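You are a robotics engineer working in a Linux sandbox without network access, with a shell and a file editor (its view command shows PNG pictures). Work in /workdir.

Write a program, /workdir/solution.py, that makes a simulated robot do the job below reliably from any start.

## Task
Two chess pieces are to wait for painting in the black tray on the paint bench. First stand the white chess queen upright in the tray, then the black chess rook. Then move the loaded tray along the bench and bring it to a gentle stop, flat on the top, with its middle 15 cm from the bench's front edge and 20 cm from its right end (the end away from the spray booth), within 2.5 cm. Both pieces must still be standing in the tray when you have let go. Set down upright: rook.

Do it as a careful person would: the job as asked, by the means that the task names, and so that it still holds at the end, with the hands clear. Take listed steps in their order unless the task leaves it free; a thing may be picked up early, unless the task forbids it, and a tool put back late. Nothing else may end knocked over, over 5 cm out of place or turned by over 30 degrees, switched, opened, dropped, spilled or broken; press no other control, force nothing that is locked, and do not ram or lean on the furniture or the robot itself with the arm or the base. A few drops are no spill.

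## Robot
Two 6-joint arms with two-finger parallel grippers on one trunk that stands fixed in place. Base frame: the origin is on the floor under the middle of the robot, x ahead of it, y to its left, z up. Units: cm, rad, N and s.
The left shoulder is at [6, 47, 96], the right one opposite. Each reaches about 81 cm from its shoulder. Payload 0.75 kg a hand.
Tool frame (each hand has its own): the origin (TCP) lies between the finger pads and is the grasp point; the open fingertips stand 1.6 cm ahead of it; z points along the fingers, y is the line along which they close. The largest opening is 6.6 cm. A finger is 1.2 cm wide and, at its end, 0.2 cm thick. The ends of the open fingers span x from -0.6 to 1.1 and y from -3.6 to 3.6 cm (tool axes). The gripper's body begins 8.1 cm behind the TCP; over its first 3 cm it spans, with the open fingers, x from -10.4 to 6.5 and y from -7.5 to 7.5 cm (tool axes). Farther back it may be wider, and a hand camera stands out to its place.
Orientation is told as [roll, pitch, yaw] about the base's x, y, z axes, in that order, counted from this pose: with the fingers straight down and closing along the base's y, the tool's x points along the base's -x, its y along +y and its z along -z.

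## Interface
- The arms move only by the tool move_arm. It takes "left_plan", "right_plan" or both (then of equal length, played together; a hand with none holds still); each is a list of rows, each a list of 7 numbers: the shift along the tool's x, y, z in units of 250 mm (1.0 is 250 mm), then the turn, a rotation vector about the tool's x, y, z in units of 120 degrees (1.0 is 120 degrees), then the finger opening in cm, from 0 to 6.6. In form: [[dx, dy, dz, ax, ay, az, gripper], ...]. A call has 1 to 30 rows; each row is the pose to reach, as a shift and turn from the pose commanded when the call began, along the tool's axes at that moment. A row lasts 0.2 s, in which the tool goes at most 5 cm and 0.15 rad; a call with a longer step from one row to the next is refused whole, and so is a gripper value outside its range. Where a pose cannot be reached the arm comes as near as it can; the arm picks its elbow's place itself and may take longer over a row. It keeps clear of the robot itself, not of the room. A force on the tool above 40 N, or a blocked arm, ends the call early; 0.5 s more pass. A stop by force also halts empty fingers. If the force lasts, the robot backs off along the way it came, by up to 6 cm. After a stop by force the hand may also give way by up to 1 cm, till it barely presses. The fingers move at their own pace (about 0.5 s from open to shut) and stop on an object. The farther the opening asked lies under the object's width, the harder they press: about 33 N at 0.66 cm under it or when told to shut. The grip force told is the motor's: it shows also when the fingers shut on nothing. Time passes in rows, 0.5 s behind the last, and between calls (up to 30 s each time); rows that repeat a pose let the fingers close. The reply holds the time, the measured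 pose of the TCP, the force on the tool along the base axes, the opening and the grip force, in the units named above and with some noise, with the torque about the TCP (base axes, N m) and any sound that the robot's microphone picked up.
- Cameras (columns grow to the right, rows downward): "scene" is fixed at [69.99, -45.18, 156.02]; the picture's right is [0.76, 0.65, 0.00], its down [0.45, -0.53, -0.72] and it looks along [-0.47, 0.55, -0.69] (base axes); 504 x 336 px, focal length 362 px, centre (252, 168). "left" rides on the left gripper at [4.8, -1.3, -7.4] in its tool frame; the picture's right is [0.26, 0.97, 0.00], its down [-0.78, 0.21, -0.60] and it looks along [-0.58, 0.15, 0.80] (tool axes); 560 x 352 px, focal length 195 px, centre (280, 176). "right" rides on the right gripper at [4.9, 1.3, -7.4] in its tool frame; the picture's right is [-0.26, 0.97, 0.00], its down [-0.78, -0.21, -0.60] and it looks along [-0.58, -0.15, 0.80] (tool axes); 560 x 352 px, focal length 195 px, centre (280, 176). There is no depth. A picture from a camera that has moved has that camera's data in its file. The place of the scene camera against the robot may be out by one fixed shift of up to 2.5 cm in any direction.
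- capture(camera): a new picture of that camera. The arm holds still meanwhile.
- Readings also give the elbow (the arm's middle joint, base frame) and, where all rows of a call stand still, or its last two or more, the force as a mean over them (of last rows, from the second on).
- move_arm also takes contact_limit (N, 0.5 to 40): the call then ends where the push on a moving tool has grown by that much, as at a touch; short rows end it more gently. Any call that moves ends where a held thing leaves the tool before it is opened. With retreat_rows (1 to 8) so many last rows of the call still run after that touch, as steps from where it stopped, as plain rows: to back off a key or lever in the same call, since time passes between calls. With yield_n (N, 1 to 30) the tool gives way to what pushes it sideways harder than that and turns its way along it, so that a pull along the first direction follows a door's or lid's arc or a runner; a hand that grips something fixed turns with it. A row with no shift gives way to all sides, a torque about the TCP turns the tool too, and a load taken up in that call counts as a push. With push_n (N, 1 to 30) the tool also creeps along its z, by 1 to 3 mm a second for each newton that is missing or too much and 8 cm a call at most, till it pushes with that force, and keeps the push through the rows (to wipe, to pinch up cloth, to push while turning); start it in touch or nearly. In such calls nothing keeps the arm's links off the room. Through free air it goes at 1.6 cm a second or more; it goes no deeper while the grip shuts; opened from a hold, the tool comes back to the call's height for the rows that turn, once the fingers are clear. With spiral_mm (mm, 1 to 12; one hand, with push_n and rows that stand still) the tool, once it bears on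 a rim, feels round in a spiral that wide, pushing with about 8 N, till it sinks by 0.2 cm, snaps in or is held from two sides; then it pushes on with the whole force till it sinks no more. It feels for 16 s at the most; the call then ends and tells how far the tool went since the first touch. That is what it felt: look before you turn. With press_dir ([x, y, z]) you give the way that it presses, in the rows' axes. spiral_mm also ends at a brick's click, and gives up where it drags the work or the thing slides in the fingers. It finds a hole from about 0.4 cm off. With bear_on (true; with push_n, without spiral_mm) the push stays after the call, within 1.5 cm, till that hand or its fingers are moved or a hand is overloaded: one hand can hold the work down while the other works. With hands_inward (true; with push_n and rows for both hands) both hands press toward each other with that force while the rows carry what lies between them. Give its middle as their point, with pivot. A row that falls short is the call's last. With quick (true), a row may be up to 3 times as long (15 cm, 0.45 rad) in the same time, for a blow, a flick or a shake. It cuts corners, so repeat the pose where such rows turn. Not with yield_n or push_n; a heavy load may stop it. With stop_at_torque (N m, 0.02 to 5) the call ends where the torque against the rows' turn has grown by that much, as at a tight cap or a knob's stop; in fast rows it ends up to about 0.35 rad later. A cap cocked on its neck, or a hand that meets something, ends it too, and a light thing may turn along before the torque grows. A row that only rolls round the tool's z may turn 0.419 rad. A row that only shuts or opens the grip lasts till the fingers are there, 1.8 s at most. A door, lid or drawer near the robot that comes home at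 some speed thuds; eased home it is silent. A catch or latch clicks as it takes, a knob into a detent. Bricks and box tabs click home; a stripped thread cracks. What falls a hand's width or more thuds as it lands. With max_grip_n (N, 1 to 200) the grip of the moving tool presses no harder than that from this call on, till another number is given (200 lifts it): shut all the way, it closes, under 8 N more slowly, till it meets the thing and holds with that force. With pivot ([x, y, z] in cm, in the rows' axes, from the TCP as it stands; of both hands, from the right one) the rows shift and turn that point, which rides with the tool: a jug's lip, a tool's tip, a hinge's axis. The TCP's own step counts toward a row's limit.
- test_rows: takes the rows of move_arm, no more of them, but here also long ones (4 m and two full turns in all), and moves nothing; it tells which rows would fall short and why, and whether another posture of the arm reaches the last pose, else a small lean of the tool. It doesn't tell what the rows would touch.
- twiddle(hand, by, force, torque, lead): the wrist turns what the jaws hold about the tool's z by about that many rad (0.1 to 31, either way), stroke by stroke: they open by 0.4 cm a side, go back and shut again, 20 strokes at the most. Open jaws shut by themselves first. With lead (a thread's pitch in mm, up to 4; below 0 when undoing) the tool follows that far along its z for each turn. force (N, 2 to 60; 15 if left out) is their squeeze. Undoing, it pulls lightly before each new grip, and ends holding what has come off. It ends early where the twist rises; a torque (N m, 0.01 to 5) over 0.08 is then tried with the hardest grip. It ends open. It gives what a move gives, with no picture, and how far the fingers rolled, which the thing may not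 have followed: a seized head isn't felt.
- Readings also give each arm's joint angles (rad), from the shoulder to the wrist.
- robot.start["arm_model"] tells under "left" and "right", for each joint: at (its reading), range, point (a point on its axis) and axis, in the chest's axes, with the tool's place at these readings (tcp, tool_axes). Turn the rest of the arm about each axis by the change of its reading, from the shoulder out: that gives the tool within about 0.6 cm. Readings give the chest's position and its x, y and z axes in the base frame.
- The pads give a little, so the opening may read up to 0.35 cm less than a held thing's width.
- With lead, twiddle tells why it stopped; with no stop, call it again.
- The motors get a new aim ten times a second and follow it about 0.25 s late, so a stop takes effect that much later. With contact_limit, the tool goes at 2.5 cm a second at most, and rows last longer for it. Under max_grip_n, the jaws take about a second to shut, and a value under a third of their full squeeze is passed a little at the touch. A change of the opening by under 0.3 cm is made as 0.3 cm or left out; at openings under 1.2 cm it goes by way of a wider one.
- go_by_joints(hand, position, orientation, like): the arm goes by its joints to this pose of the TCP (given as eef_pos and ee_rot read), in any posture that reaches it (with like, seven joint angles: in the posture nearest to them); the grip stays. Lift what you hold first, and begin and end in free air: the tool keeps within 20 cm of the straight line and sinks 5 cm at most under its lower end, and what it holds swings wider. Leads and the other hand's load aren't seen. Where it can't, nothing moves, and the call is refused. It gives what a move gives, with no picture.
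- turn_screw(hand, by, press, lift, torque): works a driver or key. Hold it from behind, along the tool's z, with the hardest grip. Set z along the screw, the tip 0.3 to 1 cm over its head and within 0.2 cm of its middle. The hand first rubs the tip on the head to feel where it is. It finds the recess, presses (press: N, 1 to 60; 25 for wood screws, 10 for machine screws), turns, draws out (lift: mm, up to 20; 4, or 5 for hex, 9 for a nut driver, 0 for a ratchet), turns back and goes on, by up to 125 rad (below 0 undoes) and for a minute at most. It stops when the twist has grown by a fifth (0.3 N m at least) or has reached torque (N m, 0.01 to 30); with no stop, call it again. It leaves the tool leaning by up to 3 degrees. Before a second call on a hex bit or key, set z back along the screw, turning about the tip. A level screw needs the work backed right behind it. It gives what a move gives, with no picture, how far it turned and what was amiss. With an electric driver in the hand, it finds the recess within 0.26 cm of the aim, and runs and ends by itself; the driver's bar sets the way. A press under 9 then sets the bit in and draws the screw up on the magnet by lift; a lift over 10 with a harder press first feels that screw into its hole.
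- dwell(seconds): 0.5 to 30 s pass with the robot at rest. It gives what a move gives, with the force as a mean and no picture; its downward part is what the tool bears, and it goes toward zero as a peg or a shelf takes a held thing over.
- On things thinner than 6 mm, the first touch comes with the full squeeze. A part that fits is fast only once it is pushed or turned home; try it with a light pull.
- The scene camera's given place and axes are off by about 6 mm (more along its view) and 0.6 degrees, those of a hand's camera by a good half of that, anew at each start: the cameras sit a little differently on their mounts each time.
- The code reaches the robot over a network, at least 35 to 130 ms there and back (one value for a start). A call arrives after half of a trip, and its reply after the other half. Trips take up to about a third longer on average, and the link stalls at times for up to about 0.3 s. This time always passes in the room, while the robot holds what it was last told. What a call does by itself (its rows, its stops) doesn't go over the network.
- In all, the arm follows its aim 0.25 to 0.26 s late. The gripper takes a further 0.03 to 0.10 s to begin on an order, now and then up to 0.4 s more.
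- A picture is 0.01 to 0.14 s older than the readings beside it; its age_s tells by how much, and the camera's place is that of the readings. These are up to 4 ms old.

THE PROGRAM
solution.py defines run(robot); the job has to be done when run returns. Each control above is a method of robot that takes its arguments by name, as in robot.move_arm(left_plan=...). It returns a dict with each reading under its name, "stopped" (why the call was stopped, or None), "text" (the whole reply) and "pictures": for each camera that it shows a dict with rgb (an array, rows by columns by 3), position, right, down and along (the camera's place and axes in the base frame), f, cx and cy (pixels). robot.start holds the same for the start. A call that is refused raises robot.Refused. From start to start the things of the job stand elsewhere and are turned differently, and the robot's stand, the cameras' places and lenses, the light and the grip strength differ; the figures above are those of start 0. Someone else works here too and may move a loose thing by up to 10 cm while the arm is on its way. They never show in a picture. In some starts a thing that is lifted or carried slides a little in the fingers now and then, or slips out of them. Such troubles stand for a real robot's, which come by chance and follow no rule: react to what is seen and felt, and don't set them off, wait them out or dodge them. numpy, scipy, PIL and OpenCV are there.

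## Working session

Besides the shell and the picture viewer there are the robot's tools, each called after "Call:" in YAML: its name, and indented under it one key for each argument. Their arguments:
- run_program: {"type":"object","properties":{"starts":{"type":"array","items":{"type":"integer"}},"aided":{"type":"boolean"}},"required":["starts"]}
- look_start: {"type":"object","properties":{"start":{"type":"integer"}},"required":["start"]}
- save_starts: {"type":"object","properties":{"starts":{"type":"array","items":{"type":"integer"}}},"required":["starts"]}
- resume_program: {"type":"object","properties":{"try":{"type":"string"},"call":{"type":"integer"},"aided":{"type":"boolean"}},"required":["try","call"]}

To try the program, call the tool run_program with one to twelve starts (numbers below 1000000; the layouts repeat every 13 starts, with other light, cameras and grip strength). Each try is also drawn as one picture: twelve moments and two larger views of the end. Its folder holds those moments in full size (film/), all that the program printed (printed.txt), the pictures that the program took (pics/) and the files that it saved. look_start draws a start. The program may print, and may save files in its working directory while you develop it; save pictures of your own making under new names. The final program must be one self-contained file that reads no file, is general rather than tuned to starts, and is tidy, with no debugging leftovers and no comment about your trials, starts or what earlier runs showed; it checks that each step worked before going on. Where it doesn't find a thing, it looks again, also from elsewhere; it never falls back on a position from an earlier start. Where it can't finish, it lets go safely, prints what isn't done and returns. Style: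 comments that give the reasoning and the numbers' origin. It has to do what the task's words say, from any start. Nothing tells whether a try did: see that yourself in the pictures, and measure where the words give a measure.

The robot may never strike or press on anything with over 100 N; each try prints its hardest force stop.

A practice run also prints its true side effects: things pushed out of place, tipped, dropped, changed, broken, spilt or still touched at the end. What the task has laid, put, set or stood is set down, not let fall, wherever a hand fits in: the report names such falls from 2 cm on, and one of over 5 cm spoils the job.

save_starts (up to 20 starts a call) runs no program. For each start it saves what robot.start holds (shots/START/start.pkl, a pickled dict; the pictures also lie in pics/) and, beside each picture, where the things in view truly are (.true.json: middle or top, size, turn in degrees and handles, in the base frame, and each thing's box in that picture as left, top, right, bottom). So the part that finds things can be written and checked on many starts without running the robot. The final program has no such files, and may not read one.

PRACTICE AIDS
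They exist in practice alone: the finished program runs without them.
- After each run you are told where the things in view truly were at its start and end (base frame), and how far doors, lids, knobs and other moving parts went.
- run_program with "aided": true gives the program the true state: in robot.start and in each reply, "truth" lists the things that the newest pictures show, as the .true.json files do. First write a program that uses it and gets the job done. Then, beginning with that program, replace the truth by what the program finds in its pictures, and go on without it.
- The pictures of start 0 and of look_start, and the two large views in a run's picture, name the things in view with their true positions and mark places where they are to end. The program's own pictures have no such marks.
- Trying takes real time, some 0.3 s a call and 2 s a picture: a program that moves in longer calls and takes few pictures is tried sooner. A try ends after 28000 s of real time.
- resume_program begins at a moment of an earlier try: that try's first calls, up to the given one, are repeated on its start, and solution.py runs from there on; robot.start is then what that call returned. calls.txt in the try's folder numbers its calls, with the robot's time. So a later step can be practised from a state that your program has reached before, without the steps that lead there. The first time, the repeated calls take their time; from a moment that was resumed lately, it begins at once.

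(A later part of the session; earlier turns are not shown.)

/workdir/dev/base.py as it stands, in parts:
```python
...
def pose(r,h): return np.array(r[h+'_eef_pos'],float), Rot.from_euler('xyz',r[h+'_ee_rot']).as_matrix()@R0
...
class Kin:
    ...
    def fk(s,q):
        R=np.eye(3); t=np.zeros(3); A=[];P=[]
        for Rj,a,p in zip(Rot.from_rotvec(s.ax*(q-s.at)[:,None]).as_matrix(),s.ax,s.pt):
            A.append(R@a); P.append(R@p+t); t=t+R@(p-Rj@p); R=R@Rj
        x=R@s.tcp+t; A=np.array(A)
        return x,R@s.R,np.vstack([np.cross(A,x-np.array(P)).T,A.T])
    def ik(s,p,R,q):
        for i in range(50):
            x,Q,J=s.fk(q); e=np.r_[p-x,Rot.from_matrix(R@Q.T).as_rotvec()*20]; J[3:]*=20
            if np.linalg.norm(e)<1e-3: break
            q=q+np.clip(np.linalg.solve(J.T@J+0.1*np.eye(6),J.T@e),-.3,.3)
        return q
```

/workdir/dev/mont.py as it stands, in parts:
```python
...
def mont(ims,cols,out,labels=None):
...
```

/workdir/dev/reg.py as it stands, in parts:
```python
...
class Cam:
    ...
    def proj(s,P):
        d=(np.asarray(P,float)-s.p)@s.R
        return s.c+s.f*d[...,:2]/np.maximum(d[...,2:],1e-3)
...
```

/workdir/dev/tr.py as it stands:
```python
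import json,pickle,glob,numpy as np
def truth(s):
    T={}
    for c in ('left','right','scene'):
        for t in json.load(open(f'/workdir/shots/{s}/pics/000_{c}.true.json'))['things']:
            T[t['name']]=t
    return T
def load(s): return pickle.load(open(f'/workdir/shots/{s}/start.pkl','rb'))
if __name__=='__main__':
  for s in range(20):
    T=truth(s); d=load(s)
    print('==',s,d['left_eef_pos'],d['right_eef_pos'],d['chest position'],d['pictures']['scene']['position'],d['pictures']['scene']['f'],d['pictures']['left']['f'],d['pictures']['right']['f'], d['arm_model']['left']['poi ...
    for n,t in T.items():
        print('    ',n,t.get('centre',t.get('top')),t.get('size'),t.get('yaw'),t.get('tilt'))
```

```bash
cd /workdir/dev; cat > a2.py <<'E'
from base import *; from mont import mont
import matplotlib; matplotlib.use('Agg')
E
cat > a2.py <<'E'
from base import *; from mont import mont
L=pickle.load(open('../runs/003_start10/log.pkl','rb'))
mont([r['pictures'][c]['rgb'] for c,t,r in L if c!='scene']+[L[1][2]['pictures']['scene']['rgb'],L[5][2]['pictures']['scene']['rgb']],3,'m1.png')
st,rec=pickle.load(open('../runs/003_start10/rec.pkl','rb'))
K=Kin(st['arm_model']['right'],np.array([0,0,96.]))
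np.set_printoptions(linewidth=200,suppress=True,precision=2)
prev=None
for C,r,r2 in rec[:40]:
    q=np.array(r['right_joint angles'])[K.k]; x,Q,J=K.fk(q); p,R=pose(r,'right')
    qm=K.ik(p,R,q); qc=K.ik(*C,q)
    J=J.copy(); J[:3]/=100
    tau=J.T@np.r_[r['right_force'],r['right_torque']]
    if prev is not None: print('dq',np.degrees(qc-prev),'lag',np.degrees(qc-qm),'tau',tau,'fk',x-p, '' if r2 is None else pose(r2,'right')[0]-p)
    prev=qc
E
python3 a2.py; python3 -c "import matplotlib"
```

```text
dq [ -8.11 -10.4   14.08   5.15 -11.5   -9.8 ] lag [-0.02  0.06 -0.38 -0.11  0.22  0.39] tau [ 0.22 -0.65 -5.94  0.17 -3.97 -0.06] fk [-0.01 -0.02  0.03] 
dq [ 2.53 -0.52  1.56 -1.3  -1.59  4.04] lag [ 0.42 -0.21  0.04 -0.48  0.01  0.82] tau [-0.7  -0.68 -5.97  0.   -3.95  0.03] fk [-0.02 -0.01  0.04] 
dq [ 0.09 -0.66  0.54  0.32  0.74 -0.26] lag [ 0.19 -0.09  0.01 -0.09  0.46  0.28] tau [-0.76 -0.54 -5.87  0.01 -4.34  0.08] fk [ 0.03 -0.01 -0.05] 
dq [ -0.24  10.09 -16.5   -2.52   9.06   1.04] lag [ 0.11  2.11 -1.16 -0.65  0.5   0.6 ] tau [0.73 2.99 7.1  0.28 4.49 0.09] fk [-0.06  0.05  0.01] 
dq [  3.59 -17.34  25.77   9.36 -15.71  -0.65] lag [ 0.14 -0.15  0.6   0.32 -0.59  0.27] tau [-0.55 -0.34 -5.31  0.05 -3.31 -0.04] fk [-0.02 -0.03 -0.07] [-0.14  0.01 -0.04]
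dq [ 0.2   1.11  0.14 -5.11 -1.09  3.19] lag [ 0.25  1.22 -0.19 -0.68 -0.    0.98] tau [-0.46 -1.43 -3.33  0.09 -1.5   0.05] fk [ 0.02 -0.03 -0.01] 
dq [ 0.46  0.67 -1.03 -0.95  0.77  1.16] lag [ 0.38  1.92 -0.93 -0.57  0.49  0.79] tau [ 0.25  1.61  5.7  -0.03  3.11  0.04] fk [-0.01 -0.01 -0.04] 
dq [ -3.05  14.97 -26.91  -4.38  21.5    1.14] lag [-0.11  1.8  -0.63 -0.2   0.25  0.18] tau [-0.16  2.46  6.71 -0.01  4.57  0.01] fk [-0.    0.01  0.05] 
dq [ 11.03 -11.8   19.28  -9.99 -14.76  12.1 ] lag [-0.08 -0.14  0.14  0.31 -0.18  0.15] tau [ 0.77  0.23 -5.37 -0.01 -3.83  0.01] fk [-0.03  0.02 -0.01] 
dq [-0.54  0.12 -0.47  1.38  2.53 -0.83] lag [-0.2   0.29 -0.77  0.25  0.87  0.15] tau [ 0.86  1.49 -1.77  0.12 -2.16 -0.06] fk [0.01 0.05 0.06] [ 0.   -0.01  0.02]
dq [-1.07  0.74 -1.32  1.5   0.65 -1.4 ] lag [-0.24  1.04 -1.27  0.63  0.63  0.02] tau [-0.07  3.44  4.92  0.17  2.02 -0.  ] fk [-0.01 -0.02 -0.04] 
dq [ -5.71  -0.93  10.07   3.96 -13.18  -0.11] lag [-0.25  0.06  0.11  0.42 -0.26  0.06] tau [ 0.61 -0.34 -5.61 -0.1  -3.46 -0.12] fk [ 0.04 -0.    0.07] 
dq [ -1.75   5.77 -10.02  -5.66   3.38  -2.38] lag [-0.09  1.93 -0.7  -0.13  0.1  -0.04] tau [-0.45  2.1   6.24  0.33  3.55  0.1 ] fk [ 0.01 -0.01  0.07] 
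dq [ 1.61 -1.25  1.37  2.8   1.72 -1.46] lag [0.09 0.69 0.17 0.09 0.14 0.07] tau [ 0.02 -0.57 -3.02 -0.19 -2.22 -0.02] fk [0.01 0.02 0.06] 
dq [ 0.09 -0.59  0.84  0.36  0.48  0.79] lag [ 0.15  0.11  0.04 -0.18  0.29  0.56] tau [ 0.46 -0.45 -5.12 -0.12 -3.6  -0.05] fk [ 0.01 -0.01  0.02] [-0.07  0.02 -0.04]
dq [ -4.98  -4.92   2.07   7.74   2.25 -15.4 ] lag [ 0.18  0.06 -0.12 -0.37  0.65  0.76] tau [ 0.21  0.39 -5.07  0.08 -4.05 -0.03] fk [-0.01 -0.01  0.04] 
dq [ 5.95  6.69 -5.73 -9.16 -1.32 19.92] lag [ 0.47  2.11 -1.01 -0.59  0.15  0.98] tau [-1.    1.84  6.08 -0.01  3.98  0.02] fk [-0.   -0.01  0.  ] 
dq [-0.91 -3.58  5.79  2.63 -1.75 -4.87] lag [-0.16 -0.29  0.33  0.2  -0.21  0.06] tau [ 0.18 -0.48 -5.4  -0.2  -3.58 -0.06] fk [-0.02  0.02  0.02] 
dq [ 0.11 -0.99  1.32  0.15 -0.51 -0.61] lag [ 0.03 -0.26  0.31  0.25 -0.31  0.18] tau [ 0.04 -1.02 -5.92 -0.21 -3.56 -0.03] fk [ 0.01 -0.05 -0.09] 
dq [ -7.44  11.92 -20.52  15.07  17.29  -6.73] lag [ 0.06  2.11 -1.    0.05  0.3   0.32] tau [ 1.2   3.07  7.03 -0.26  4.42 -0.  ] fk [0.01 0.01 0.07] [0.03 0.03 0.04]
dq [  7.09 -17.97  27.44 -13.31 -14.31  -0.02] lag [ 0.21  0.04  0.16 -0.38  0.    0.36] tau [-0.36 -0.61 -5.45 -0.11 -3.29  0.01] fk [-0.04  0.02 -0.08] 
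dq [-0.13  4.32 -7.29 -1.02  3.39  2.06] lag [ 0.03  2.02 -1.   -0.14  0.55  0.71] tau [-0.43  2.44  6.49  0.09  3.49  0.01] fk [-0.01  0.01 -0.03] 
dq [-0.73 -0.8   1.23  0.99 -1.13 -0.81] lag [ 0.01  1.19  0.22  0.13 -0.26  0.36] tau [ 0.67 -2.07 -3.97  0.08 -1.77 -0.03] fk [-0.03  0.01 -0.01] 
dq [-5.97  2.53 -6.3   4.87  2.59 -0.86] lag [ 0.15  1.92 -0.78 -0.36  0.13  0.66] tau [ 0.47  2.58  6.66 -0.08  3.71 -0.04] fk [-0.02 -0.   -0.02] 
dq [ 4.4  -3.4   3.31 -3.02  2.76 -8.78] lag [ 0.3  -0.17  0.05 -0.2   0.26  0.  ] tau [-0.24  0.24 -4.4   0.02 -3.48  0.06] fk [ 0.05  0.   -0.01] [-0.12 -0.03  0.05]
dq [-1.63  2.25 -3.55  1.76  1.55  0.96] lag [ 0.07  1.91 -0.85  0.05  0.35  0.77] tau [ 0.81  2.    6.15  0.12  3.56 -0.07] fk [-0.03  0.02  0.  ] 
dq [-0.11 -0.08  0.03  0.96  0.23  0.29] lag [ 0.06  1.85 -0.71  0.27  0.33  0.63] tau [ 0.4   0.32  2.17  0.    1.47 -0.06] fk [-0.02  0.03  0.02] 
dq [ 4.44  1.53  3.42 -2.26 -7.93  8.8 ] lag [ 0.18  1.97  0.04 -0.02 -0.09  0.48] tau [ 0.19 -2.66 -2.92  0.16 -0.85  0.03] fk [ 0.03 -0.03 -0.03] 
dq [  0.78  11.71 -18.45   0.51  13.29  -4.71] lag [ 0.28  2.05 -1.09  0.03  0.54  0.34] tau [-0.06  2.76  6.81 -0.01  4.35  0.03] fk [ 0.05 -0.03 -0.03] 
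dq [-4.38 -6.17 10.58  4.27 -8.34 -1.53] lag [-0.02 -0.32  0.22  0.11 -0.3   0.32] tau [-0.03 -1.01 -6.33  0.09 -4.27 -0.04] fk [-0.06  0.01 -0.02] [-0.01 -0.02 -0.01]
dq [-0.13 -0.09  0.15 -0.19 -0.43 -0.47] lag [ 0.04 -0.11 -0.09 -0.09  0.06  0.07] tau [ 0.35  0.34 -4.34  0.34 -3.35  0.05] fk [ 0.05 -0.05  0.02] 
dq [ 2.6  -1.65  2.57 -4.96  6.28  5.56] lag [ 0.31 -0.14  0.01 -0.3   0.68  0.63] tau [-0.19 -0.14 -4.67 -0.01 -3.81 -0.  ] fk [ 0.   -0.02 -0.03] 
dq [ -4.71  -4.95   5.3    6.73 -19.18  -7.85] lag [ 0.09 -0.13  0.5  -0.11 -0.79  0.43] tau [-0.2  -0.34 -5.65  0.06 -3.65 -0.05] fk [-0.02 -0.04 -0.05] 
dq [-0.74 -1.14  3.78  0.14 -2.38 -0.14] lag [ 0.23 -0.21  0.43 -0.59 -0.55  0.75] tau [ 0.35 -0.41 -5.71  0.17 -3.52 -0.1 ] fk [-0.04  0.04  0.03] 
dq [ 0.71  0.45 -0.49 -1.53  1.04  1.99] lag [ 0.61  0.29 -0.31 -1.19  0.02  1.41] tau [-1.01  2.67  2.03 -0.29  0.27  0.06] fk [ 0.06 -0.05  0.  ] [-0.01  0.02  0.04]
dq [10.37  4.6  -5.14 -7.08  8.2   9.52] lag [ 0.09  2.08 -1.08  0.19  0.67  0.03] tau [-1.    1.58  5.78 -0.17  3.38  0.04] fk [-0.03 -0.02 -0.06] 
dq [ -5.42 -11.29  17.14  -3.96  -6.59  -3.37] lag [ 0.09  0.08  0.23 -0.46 -0.06  0.37] tau [ 0.5  -0.37 -5.36  0.15 -3.24  0.1 ] fk [ 0.02 -0.02  0.01] 
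dq [ 1.48  3.59 -7.41 -0.25  3.82  5.06] lag [ 0.25  2.29 -1.25 -0.07  0.67  0.7 ] tau [-1.28  1.89  6.18 -0.1   3.34  0.04] fk [-0.02  0.05  0.02] 
dq [-1.1   0.03  0.21  0.76 -0.63 -0.88] lag [ 0.05  2.05 -0.72 -0.24  0.07  0.61] tau [-0.06 -0.35  2.03 -0.05  1.8  -0.02] fk [ 0.04 -0.02  0.04] Traceback (most recent call last):
  File "<string>", line 1, in <module>
    import matplotlib
ModuleNotFoundError: No module named 'matplotlib'
```

View /workdir/dev/m1.png

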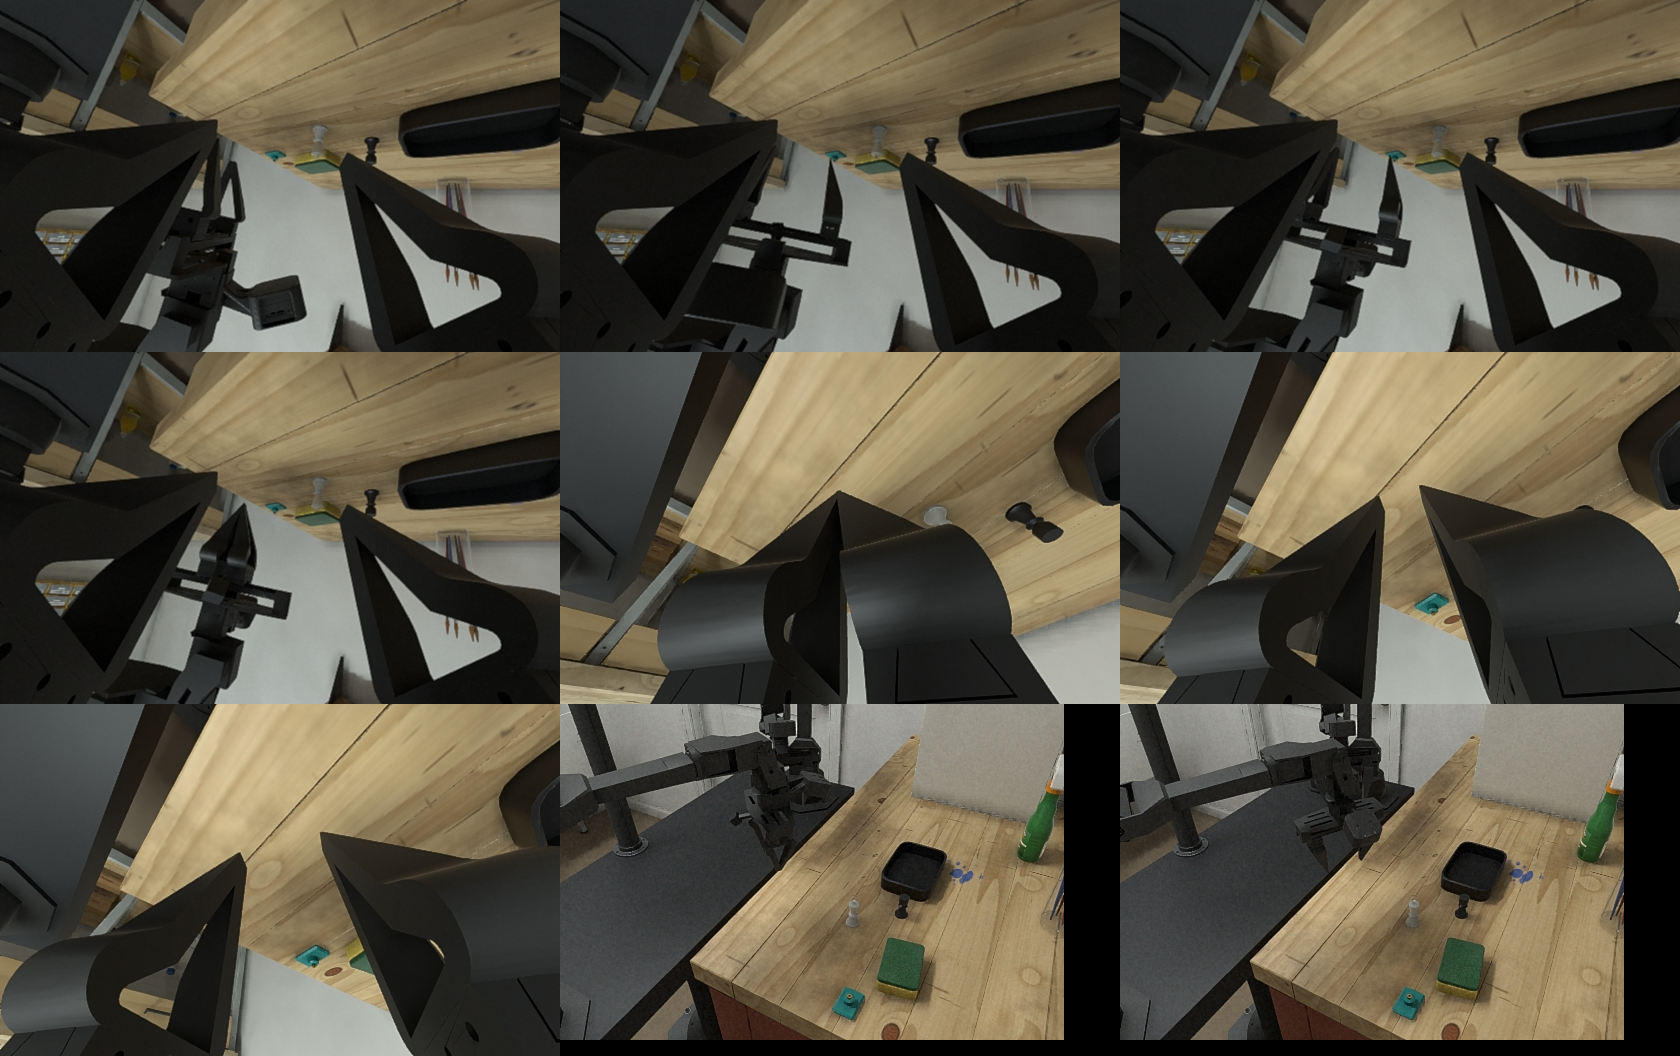

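```bash
cd /workdir/dev; cat > a3.py <<'E'
from base import *; from mont import mont; from tr import *; import cv2
from scipy.optimize import least_squares
st,rec=pickle.load(open('../runs/003_start10/rec.pkl','rb'))
K=Kin(st['arm_model']['right'],np.array([0,0,96.]))
np.set_printoptions(linewidth=200,suppress=True,precision=3)
QC=[];QM=[]
for C,r,r2 in rec:
    q=np.array(r['right_joint angles'])[K.k]; p,R=pose(r,'right'); QM.append(K.ik(p,R,q)); QC.append(K.ik(*C,q))
QC=np.degrees(QC);QM=np.degrees(QM)
for j in range(6):
    def f(v):
        s=0;o=[]
        for i in range(1,len(QC)):
            s=np.clip(s+QC[i,j]-QC[i-1,j],-v[0],v[0]); o.append(QC[i,j]-QM[i,j]-s-v[1]-v[2]*(QC[i,j]-QC[0,j]))
        return o
    r=least_squares(f,[.3,0,0]); print(j,r.x,np.std(r.fun))
for s in range(8):
    d=load(s)
    for h in ('left','right'):
        p,R=pose(d,h); c=d['pictures'][h]; print(s,h,R.T@(c['position']-p),R.T@c['along'],R.T@c['right'])
ims=[]
for s in range(20):
    for h in ('left','right'):
        im=load(s)['pictures'][h]['rgb'][90:200,170:390]; ims.append((255*(im/255.)**.6).astype('u1'))
mont(ims,8,'m1.png')
E
python3 a3.py
```

```text
0 [ 0.154  0.084 -0.026] 0.09931952779132955
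1 [ 1.044  0.814 -0.015] 0.15509662842179456
2 [ 0.532 -0.403 -0.001] 0.23211453127106785
3 [ 0.2   -0.157 -0.028] 0.25507435587177746
4 [0.236 0.282 0.009] 0.23063336908304158
5 [ 0.179  0.463 -0.018] 0.23448119109617602
0 left [ 4.859 -1.308 -7.431] [-0.575  0.152  0.804] [ 0.256  0.967 -0.   ]
0 right [ 4.889  1.224 -7.302] [-0.575 -0.152  0.804] [-0.256  0.967 -0.001]
1 left [ 4.835 -1.347 -7.501] [-0.576  0.152  0.803] [0.256 0.967 0.001]
1 right [ 4.736  1.283 -7.292] [-0.575 -0.153  0.804] [-0.257  0.966  0.001]
2 left [ 4.88  -1.272 -7.468] [-0.577  0.154  0.802] [ 0.257  0.966 -0.001]
2 right [ 4.951  1.194 -7.307] [-0.577 -0.151  0.803] [-0.255  0.967 -0.002]
3 left [ 4.874 -1.318 -7.431] [-0.577  0.152  0.803] [0.256 0.967 0.002]
3 right [ 4.834  1.212 -7.291] [-0.576 -0.154  0.803] [-0.258  0.966  0.001]
4 left [ 4.887 -1.298 -7.425] [-0.578  0.153  0.802] [0.257 0.966 0.001]
4 right [ 4.839  1.206 -7.329] [-0.577 -0.153  0.802] [-0.256  0.967  0.   ]
5 left [ 4.847 -1.31  -7.467] [-0.577  0.153  0.802] [ 0.255  0.967 -0.   ]
5 right [ 4.758  1.258 -7.275] [-0.576 -0.152  0.803] [-0.256  0.967 -0.001]
6 left [ 4.902 -1.248 -7.485] [-0.577  0.152  0.802] [ 0.255  0.967 -0.   ]
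6 right [ 4.973  1.28  -7.28 ] [-0.578 -0.152  0.802] [-0.256  0.967 -0.002]
7 left [ 4.882 -1.273 -7.468] [-0.577  0.154  0.802] [0.259 0.966 0.001]
7 right [ 4.938  1.237 -7.278] [-0.578 -0.152  0.802] [-0.254  0.967  0.   ]
```

View /workdir/dev/m1.png

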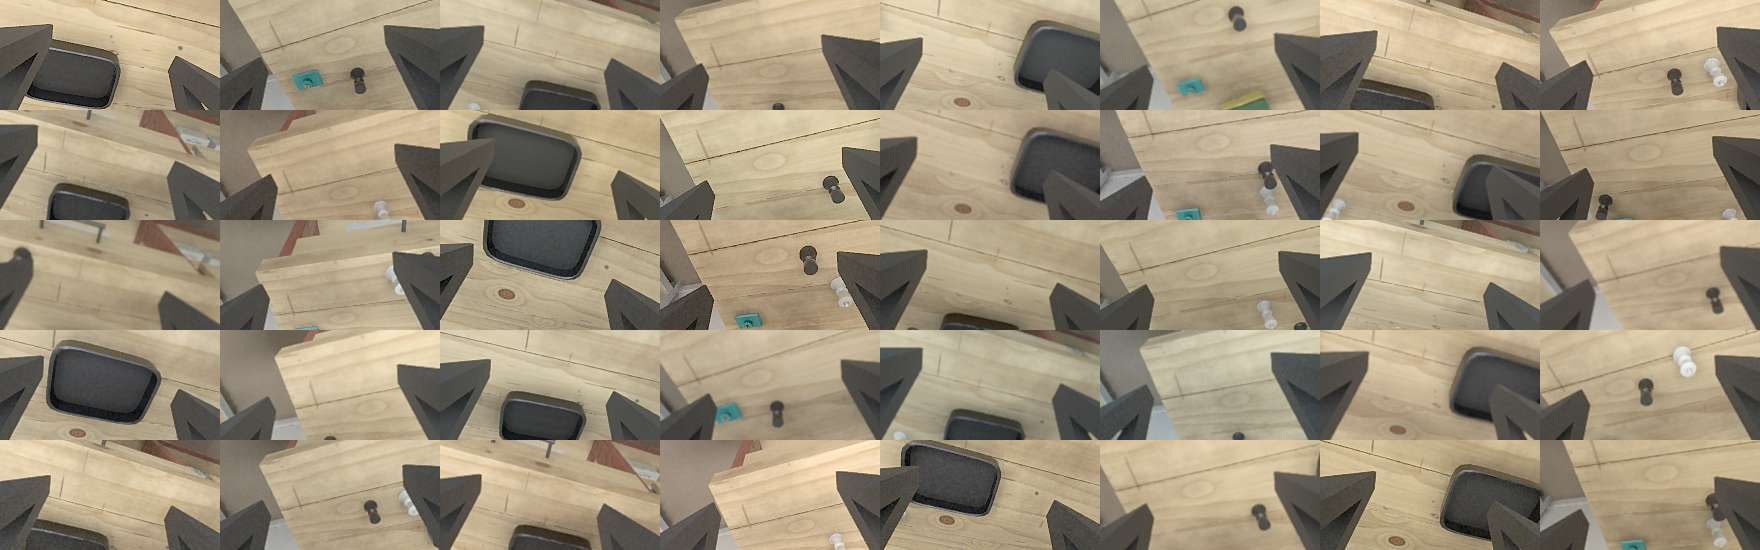

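```bash
cd /workdir/dev; cat > a4.py <<'E'
from base import *; from mont import mont; from tr import *; import cv2
L=pickle.load(open('../runs/003_start10/log.pkl','rb'))
I=[r['pictures'][c]['rgb'] for c,t,r in L if c=='right']+[load(10)['pictures']['right']['rgb']]
ims=[]
for im in I:
    o=cv2.resize((255*(im[100:230,180:400]/255.)**.5).astype('u1'),None,fx=4,fy=4,interpolation=cv2.INTER_CUBIC)
    for x in range(180,400,20): cv2.putText(o,str(x),((x-180)*4,30),0,.4,(255,0,0)); cv2.line(o,((x-180)*4+2,0),((x-180)*4+2,15),(255,0,0))
    for y in range(100,230,20): cv2.putText(o,str(y),(15,(y-100)*4+6),0,.4,(255,0,0)); cv2.line(o,(0,(y-100)*4+2),(12,(y-100)*4+2),(255,0,0))
    ims.append(o)
mont(ims,2,'m1.png')
E
python3 a4.py
```

```text
(no output)
```

View /workdir/dev/m1.png

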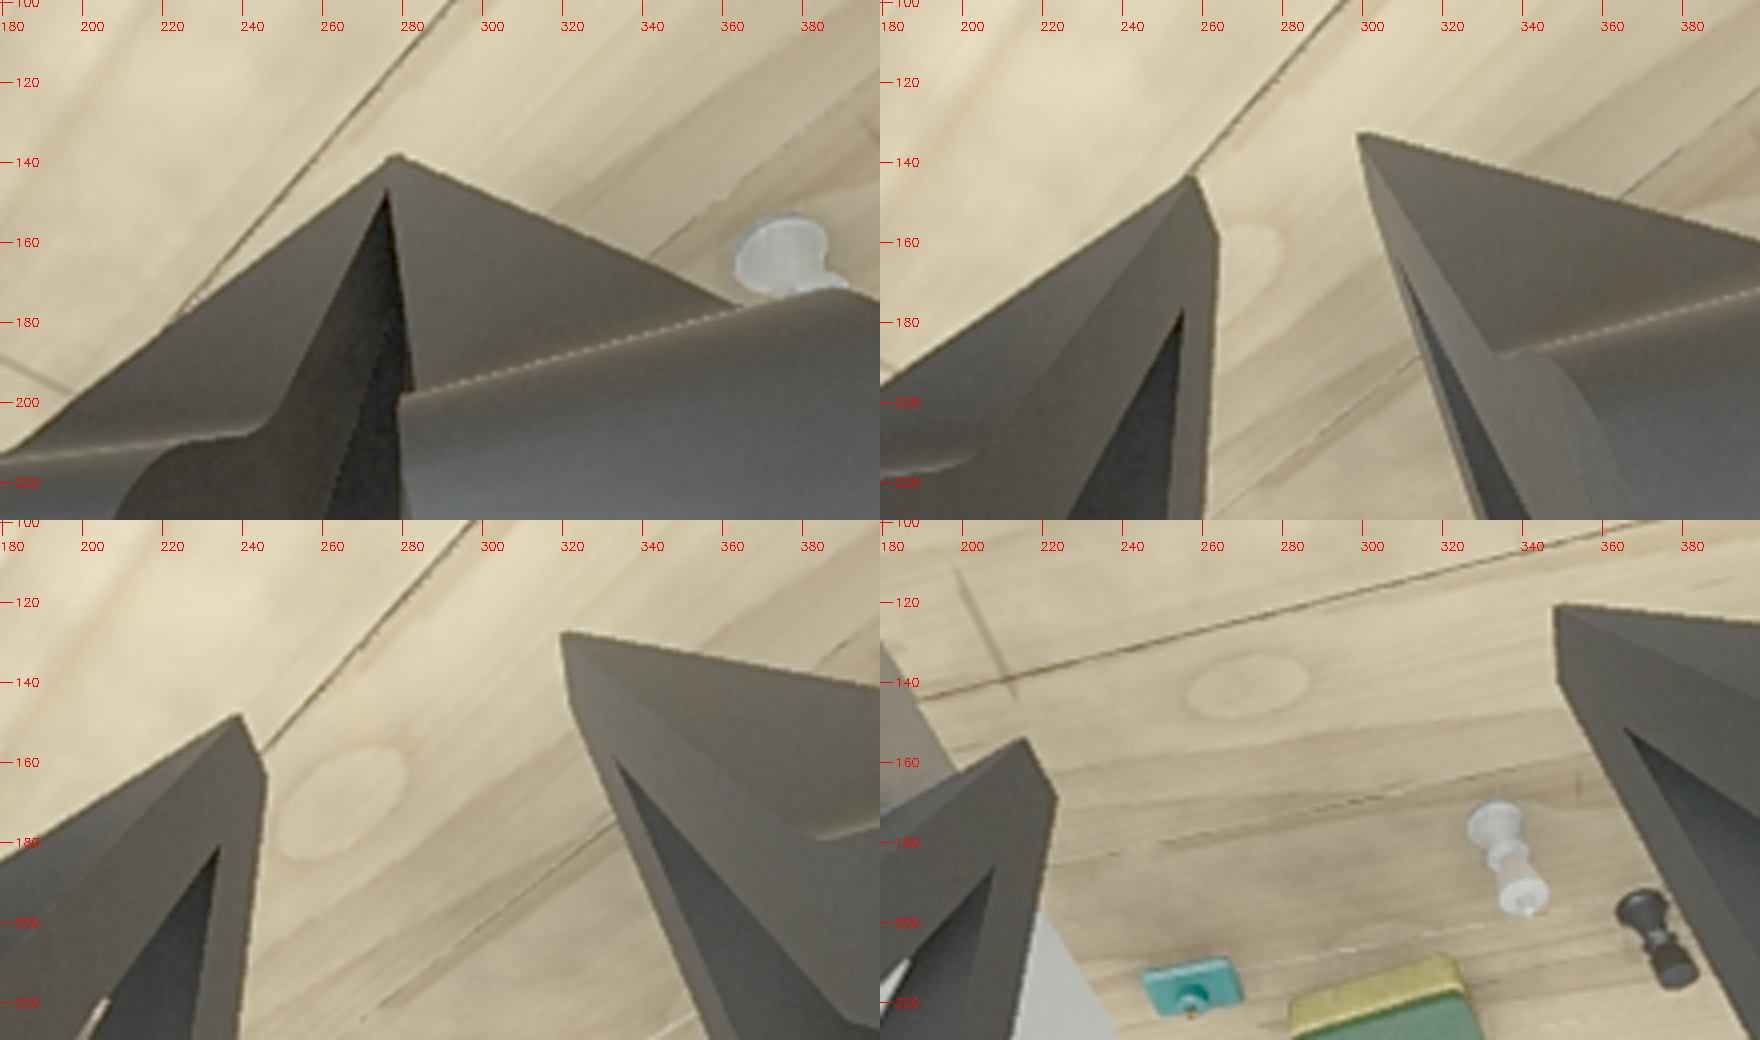

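Call:
save_starts:
  starts: [20,21,22,23,24,25,26,27,28,29,30,31,32,33,34,35,36,37,38,39]

```text
shots/20: start.pkl, pics/000_scene.true.json, pics/000_right.true.json, pics/000_left.true.json
shots/21: start.pkl, pics/000_scene.true.json, pics/000_right.true.json, pics/000_left.true.json
shots/22: start.pkl, pics/000_scene.true.json, pics/000_right.true.json, pics/000_left.true.json
shots/23: start.pkl, pics/000_scene.true.json, pics/000_right.true.json, pics/000_left.true.json
shots/24: start.pkl, pics/000_scene.true.json, pics/000_right.true.json, pics/000_left.true.json
shots/25: start.pkl, pics/000_scene.true.json, pics/000_right.true.json, pics/000_left.true.json
shots/26: start.pkl, pics/000_scene.true.json, pics/000_right.true.json, pics/000_left.true.json
shots/27: start.pkl, pics/000_scene.true.json, pics/000_right.true.json, pics/000_left.true.json
shots/28: start.pkl, pics/000_scene.true.json, pics/000_right.true.json, pics/000_left.true.json
shots/29: start.pkl, pics/000_scene.true.json, pics/000_right.true.json, pics/000_left.true.json
shots/30: start.pkl, pics/000_scene.true.json, pics/000_right.true.json, pics/000_left.true.json
shots/31: start.pkl, pics/000_scene.true.json, pics/000_right.true.json, pics/000_left.true.json
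shots/32: start.pkl, pics/000_scene.true.json, pics/000_right.true.json, pics/000_left.true.json
shots/33: start.pkl, pics/000_scene.true.json, pics/000_right.true.json, pics/000_left.true.json
shots/34: start.pkl, pics/000_scene.true.json, pics/000_right.true.json, pics/000_left.true.json
shots/35: start.pkl, pics/000_scene.true.json, pics/000_right.true.json, pics/000_left.true.json
shots/36: start.pkl, pics/000_scene.true.json, pics/000_right.true.json, pics/000_left.true.json
shots/37: start.pkl, pics/000_scene.true.json, pics/000_right.true.json, pics/000_left.true.json
shots/38: start.pkl, pics/000_scene.true.json, pics/000_right.true.json, pics/000_left.true.json
shots/39: start.pkl, pics/000_scene.true.json, pics/000_right.true.json, pics/000_left.true.json
```

Call:
save_starts:
  starts: [40,41,42,43,44,45,46,47,48,49,50,51,52,53,54,55,56,57,58,59]

```text
shots/40: start.pkl, pics/000_scene.true.json, pics/000_right.true.json, pics/000_left.true.json
shots/41: start.pkl, pics/000_scene.true.json, pics/000_right.true.json, pics/000_left.true.json
shots/42: start.pkl, pics/000_scene.true.json, pics/000_right.true.json, pics/000_left.true.json
shots/43: start.pkl, pics/000_scene.true.json, pics/000_right.true.json, pics/000_left.true.json
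shots/44: start.pkl, pics/000_scene.true.json, pics/000_right.true.json, pics/000_left.true.json
shots/45: start.pkl, pics/000_scene.true.json, pics/000_right.true.json, pics/000_left.true.json
shots/46: start.pkl, pics/000_scene.true.json, pics/000_right.true.json, pics/000_left.true.json
shots/47: start.pkl, pics/000_scene.true.json, pics/000_right.true.json, pics/000_left.true.json
shots/48: start.pkl, pics/000_scene.true.json, pics/000_right.true.json, pics/000_left.true.json
shots/49: start.pkl, pics/000_scene.true.json, pics/000_right.true.json, pics/000_left.true.json
shots/50: start.pkl, pics/000_scene.true.json, pics/000_right.true.json, pics/000_left.true.json
shots/51: start.pkl, pics/000_scene.true.json, pics/000_right.true.json, pics/000_left.true.json
shots/52: start.pkl, pics/000_scene.true.json, pics/000_right.true.json, pics/000_left.true.json
shots/53: start.pkl, pics/000_scene.true.json, pics/000_right.true.json, pics/000_left.true.json
shots/54: start.pkl, pics/000_scene.true.json, pics/000_right.true.json, pics/000_left.true.json
shots/55: start.pkl, pics/000_scene.true.json, pics/000_right.true.json, pics/000_left.true.json
shots/56: start.pkl, pics/000_scene.true.json, pics/000_right.true.json, pics/000_left.true.json
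shots/57: start.pkl, pics/000_scene.true.json, pics/000_right.true.json, pics/000_left.true.json
shots/58: start.pkl, pics/000_scene.true.json, pics/000_right.true.json, pics/000_left.true.json
shots/59: start.pkl, pics/000_scene.true.json, pics/000_right.true.json, pics/000_left.true.json
```

Call:
save_starts:
  starts: [60,61,62,63,64,65,66,67,68,69,70,71,72,73,74,75,76,77,78,79]

```text
shots/60: start.pkl, pics/000_scene.true.json, pics/000_right.true.json, pics/000_left.true.json
shots/61: start.pkl, pics/000_scene.true.json, pics/000_right.true.json, pics/000_left.true.json
shots/62: start.pkl, pics/000_scene.true.json, pics/000_right.true.json, pics/000_left.true.json
shots/63: start.pkl, pics/000_scene.true.json, pics/000_right.true.json, pics/000_left.true.json
shots/64: start.pkl, pics/000_scene.true.json, pics/000_right.true.json, pics/000_left.true.json
shots/65: start.pkl, pics/000_scene.true.json, pics/000_right.true.json, pics/000_left.true.json
shots/66: start.pkl, pics/000_scene.true.json, pics/000_right.true.json, pics/000_left.true.json
shots/67: start.pkl, pics/000_scene.true.json, pics/000_right.true.json, pics/000_left.true.json
shots/68: start.pkl, pics/000_scene.true.json, pics/000_right.true.json, pics/000_left.true.json
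shots/69: start.pkl, pics/000_scene.true.json, pics/000_right.true.json, pics/000_left.true.json
shots/70: start.pkl, pics/000_scene.true.json, pics/000_right.true.json, pics/000_left.true.json
shots/71: start.pkl, pics/000_scene.true.json, pics/000_right.true.json, pics/000_left.true.json
shots/72: start.pkl, pics/000_scene.true.json, pics/000_right.true.json, pics/000_left.true.json
shots/73: start.pkl, pics/000_scene.true.json, pics/000_right.true.json, pics/000_left.true.json
shots/74: start.pkl, pics/000_scene.true.json, pics/000_right.true.json, pics/000_left.true.json
shots/75: start.pkl, pics/000_scene.true.json, pics/000_right.true.json, pics/000_left.true.json
shots/76: start.pkl, pics/000_scene.true.json, pics/000_right.true.json, pics/000_left.true.json
shots/77: start.pkl, pics/000_scene.true.json, pics/000_right.true.json, pics/000_left.true.json
shots/78: start.pkl, pics/000_scene.true.json, pics/000_right.true.json, pics/000_left.true.json
shots/79: start.pkl, pics/000_scene.true.json, pics/000_right.true.json, pics/000_left.true.json
```

```bash
cd /workdir/dev; cat > a5.py <<'E'
from base import *; from mont import mont; from tr import *; import cv2
from scipy.optimize import least_squares
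from scipy.ndimage import map_coordinates
np.set_printoptions(linewidth=200,suppress=True,precision=3)
def mount(h):
    s=1 if h=='left' else -1
    r=np.array([.256*s,.967,0]); a=np.array([-.576,.152*s,.803]); a/=np.linalg.norm(a); r-=a*(a@r); r/=np.linalg.norm(r)
    return np.array([4.85,-1.27*s,-7.38]),np.array([r,np.cross(a,r),a]).T
def pj(P,h,d):
    p,R=mount(h); q=(np.asarray(P)-p-d)@R; return np.array([279.5,175.5])+195*q[...,:2]/q[...,2:]
obs=[(2.01,-1,(257.5,143.2),(264,159)),(2.01,1,(299,132.8),None),(3.99,-1,(239,148),(246,163.5)),(3.99,1,(320,127.5),(322,145)),(6.6,-1,(215.5,154),(223.5,169)),(6.6,1,(348,120.5),(349,140))]
def f(v):
    o=[]
    for w,s,A,B in obs:
        o+=list(pj([v[0],s*(w/2+v[4]),v[2]],'right',np.array([0,v[5],0]))-A)
        if B: o+=list(pj([v[1],s*(w/2+v[4]),v[3]],'right',np.array([0,v[5],0]))-B)
    return o
r=least_squares(f,[.6,-.6,1.6,1.6,0,0]); print(r.x,r.fun)
L=pickle.load(open('../runs/003_start10/log.pkl','rb'))
I=[r['pictures'][c]['rgb'] for c,t,r in L if c=='right'][1:]+[load(10)['pictures']['right']['rgb']]
W=[2.01,3.99,6.6]
def segs(m,w):
    out=[]
    for s in (-1,1):
        A=np.array([m[0],s*(w/2+m[2]),1.6]); B=np.array([m[1],s*(w/2+m[2]),1.6]); A2=A+[0,s*m[3],0]
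        out+=[(A2+2.5*np.array([m[4],s*m[5],-1]),A2),(A,B),(B,B+2.5*np.array([m[6],0,-1]))]
    return out
def edgepts(im,h,m,w,d,rng):
    g=cv2.GaussianBlur(im.astype('f').mean(-1),(0,0),.6); out=[]
    for k,(a,b) in enumerate(segs(m,w)):
        n=6 if k%3==1 else 25
        P=a+(b-a)*np.linspace(.12,.88,n)[:,None]; uv=pj(P,h,d); t=uv[-1]-uv[0]; t/=np.linalg.norm(t); nn=np.array([t[1],-t[0]])*(1 if k<3 else -1)
        o=np.arange(-rng,rng+.01,.25); S=uv[:,None]+o[:,None]*nn
        pr=map_coordinates(g,[S[...,1],S[...,0]],order=1); gr=pr[:,6:]-pr[:,:-6]; j=gr.argmax(1)
        for i in range(n):
            if gr[i,j[i]]>20: out.append((k,uv[i]+nn*o[j[i]+3]))
    return out
def res(E,h,m,w,d):
    S=[pj(np.array(s),h,d) for s in segs(m,w)]; o=[]
    for k,p in E:
        t=S[k][1]-S[k][0]; t=t/np.linalg.norm(t); o.append(t[0]*(p-S[k][0])[1]-t[1]*(p-S[k][0])[0])
    return o
x=r.x; m=np.array([x[0]-x[1]-.6,-.6,x[4],.1,.3,.35,0]); d=np.array([-.6-x[1],x[5],1.6-x[2]])
for rng in (14,8,4,3):
    E=[edgepts(im,'right',m,w,d,rng) for im,w in zip(I,W)]
    def f(v):
        mm=v[:7].copy(); mm[1]=-.6
        return np.concatenate([res(e,'right',mm,w,v[7:]) for e,w in zip(E,W)])
    r=least_squares(f,np.r_[m,d],loss='cauchy',f_scale=.5); m=r.x[:7]; m[1]=-.6; d=r.x[7:]; print(m,d,np.median(np.abs(r.fun)),len(r.fun))
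ims=[]
for im,w in zip(I,W):
    o=cv2.resize(im[90:250,150:430],None,fx=2,fy=2)
    for s in segs(m,w):
        uv=(pj(np.array(s),'right',d)-[150,90])*2+.5; cv2.line(o,tuple(uv[0].astype(int)),tuple(uv[1].astype(int)),(255,0,0))
    ims.append(o)
mont(ims,3,'m1.png')
# all starts
D={'left':[],'right':[]}
G=np.stack(np.meshgrid(*[np.arange(-1.2,1.21,.1)]*3,indexing='ij'),-1).reshape(-1,3)
for s in range(80):
    for h in D:
        im=load(s)['pictures'][h]['rgb']; g=np.log(cv2.GaussianBlur(im.astype('f').mean(-1),(0,0),1)+20); sc=0
        for k,(a,b) in enumerate(segs(m,6.6)):
            P=a+(b-a)*np.linspace(.12,.88,6)[:,None]; uv=pj(P,h,G[:,None]); t=uv[:,-1]-uv[:,0]; t/=np.linalg.norm(t,axis=1,keepdims=True); nn=np.c_[t[:,1],-t[:,0]][:,None]*(1 if k<3 else -1)
            smp=lambda S: g[np.rint(S[...,1]).astype(int),np.rint(S[...,0]).astype(int)]
            sc=sc+(smp(uv+2*nn)-smp(uv-2*nn)).mean(1)
        d=G[sc.argmax()]
        for rng in (4,3):
            E=edgepts(im,h,m,6.6,d,rng); r=least_squares(lambda v:res(E,h,m,6.6,v),d,loss='cauchy',f_scale=.5); d=r.x
        D[h].append(np.r_[d,np.median(np.abs(r.fun)),len(E)])
for h in D: A=np.array(D[h]); print(h,A.mean(0),A.std(0),A.min(0),A.max(0))
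E
python3 a5.py
```

```text
[ 0.818 -0.177  1.32   1.359  0.039 -0.135] [ 0.166 -0.163 -0.209  0.203  0.145  0.155 -0.058 -0.412  0.067 -0.244 -0.189  0.432  0.39   0.805 -0.377 -0.623 -0.028 -0.578  0.112  0.553 -0.04  -0.27 ]
[ 0.45  -0.6    0.054  0.089  0.196  0.446 -0.135] [-0.317 -0.151  0.164] 0.2227893156609193 329
[ 0.469 -0.6    0.071  0.069  0.203  0.428 -0.135] [-0.282 -0.151  0.122] 0.2559868547271753 329
[ 0.471 -0.6    0.068  0.052  0.195  0.447 -0.139] [-0.293 -0.152  0.131] 0.2517551960514002 329
[ 0.471 -0.6    0.072  0.052  0.203  0.432 -0.136] [-0.283 -0.151  0.112] 0.24909364503474762 329
left [-0.28   0.088 -0.404  0.226 96.188] [ 0.35   0.216  0.591  0.078 21.634] [-0.948 -0.504 -3.214  0.02  56.   ] [  0.609   0.632   0.595   0.499 112.   ]
right [ -0.285  -0.009  -0.218   0.256 104.112] [0.285 0.223 0.336 0.043 8.962] [-1.006 -0.622 -0.897  0.032 66.   ] [  0.631   0.544   0.593   0.397 112.   ]
```

View /workdir/dev/m1.png

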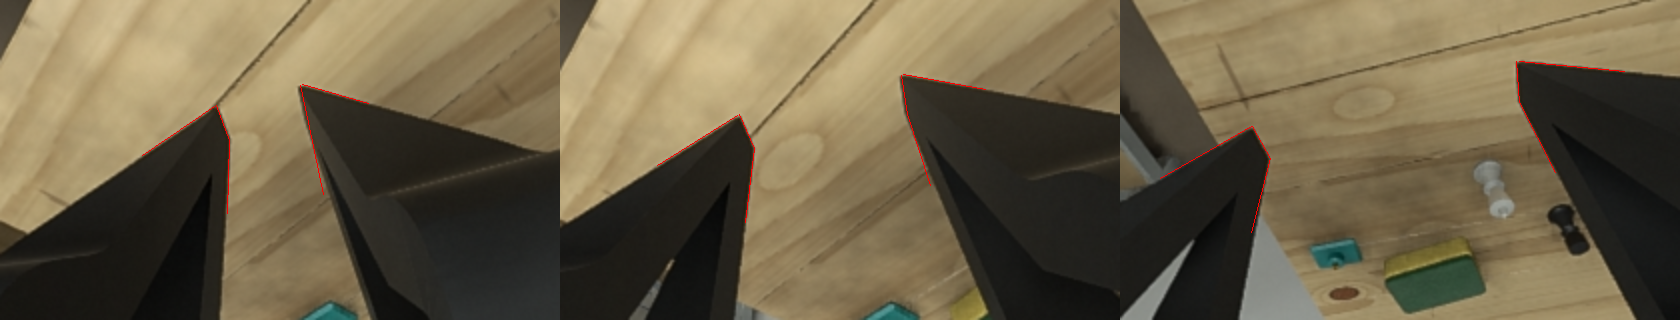

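```bash
cd /workdir/dev; cat > a6.py <<'E'
from tr import *; from reg import *; import json
np.set_printoptions(linewidth=200,suppress=True,precision=2)
S={k:[] for k in ('wood','queen','rook','tray')}; crops=[]
for s in range(80):
    d=load(s); T=truth(s); c=Cam(d['pictures']['scene']); g=c.rgb.astype('f')+2
    F=np.dstack([np.log(g.mean(-1)),np.log(g[...,0]/g[...,2]),np.log(g[...,0]*g[...,2]/g[...,1]**2)])
    X,Y=np.meshgrid(np.arange(38,65,.5),np.arange(-15,35,.5)); uv=np.rint(c.proj(np.stack([X,Y,0*X+90],-1))).astype(int).reshape(-1,2)
    uv=uv[(uv[:,0]>=0)&(uv[:,0]<504)&(uv[:,1]>=0)&(uv[:,1]<336)]
    w=np.median(F[uv[:,1],uv[:,0]],0); S['wood'].append(np.r_[w,np.percentile(F[uv[:,1],uv[:,0]]-w,[25,75],axis=0).ravel()])
    B={t['name']:t.get('box') for t in json.load(open(f'../shots/{s}/pics/000_scene.true.json'))['things']}
    for k,n in (('queen','printed queen'),('rook','printed rook'),('tray','resin vat')):
        if not B.get(n): print(s,'no',n); continue
        l,t,r,b=B[n]; x=(l+r)//2;y=(t+b)//2
        S[k].append(np.median((F[y-4:y+5,x-1:x+2]-w).reshape(-1,3),0))
        if k!='tray' and s>=20: crops.append(cv2.resize(np.pad(c.rgb,((20,20),(20,20),(0,0)))[y:y+40,x:x+40],None,fx=2.5,fy=2.5,interpolation=cv2.INTER_CUBIC))
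for k in S: print(k); print(np.percentile(S[k],[0,5,50,95,100],axis=0))
mont(crops,16,'m1.png')
mont([cv2.resize(load(s)['pictures']['scene']['rgb'],None,fx=.5,fy=.5,interpolation=cv2.INTER_AREA) for s in range(20,69)],7,'m2.png',range(20,69))
E
python3 a6.py
```

```text
wood
[[ 4.48  0.26 -0.24 -0.81 -0.36 -0.03  0.08  0.03  0.01]
 [ 4.62  0.32 -0.2  -0.5  -0.15 -0.03  0.09  0.03  0.01]
 [ 4.81  0.43 -0.16 -0.23 -0.05 -0.02  0.11  0.04  0.02]
 [ 4.93  0.53 -0.1  -0.12 -0.03 -0.01  0.18  0.05  0.05]
 [ 5.07  0.55 -0.09 -0.1  -0.02 -0.01  0.22  0.06  0.07]]
queen
[[-0.41 -0.36  0.04]
 [-0.21 -0.35  0.06]
 [-0.04 -0.31  0.09]
 [ 0.17 -0.2   0.11]
 [ 0.23 -0.17  0.12]]
rook
[[-1.8  -0.31 -0.03]
 [-1.71 -0.28 -0.01]
 [-1.49 -0.15  0.06]
 [-1.12 -0.    0.11]
 [-0.96  0.1   0.15]]
tray
[[-1.7  -0.53  0.07]
 [-1.51 -0.52  0.11]
 [-1.18 -0.48  0.14]
 [-0.35 -0.43  0.18]
 [-0.28 -0.39  0.23]]
```

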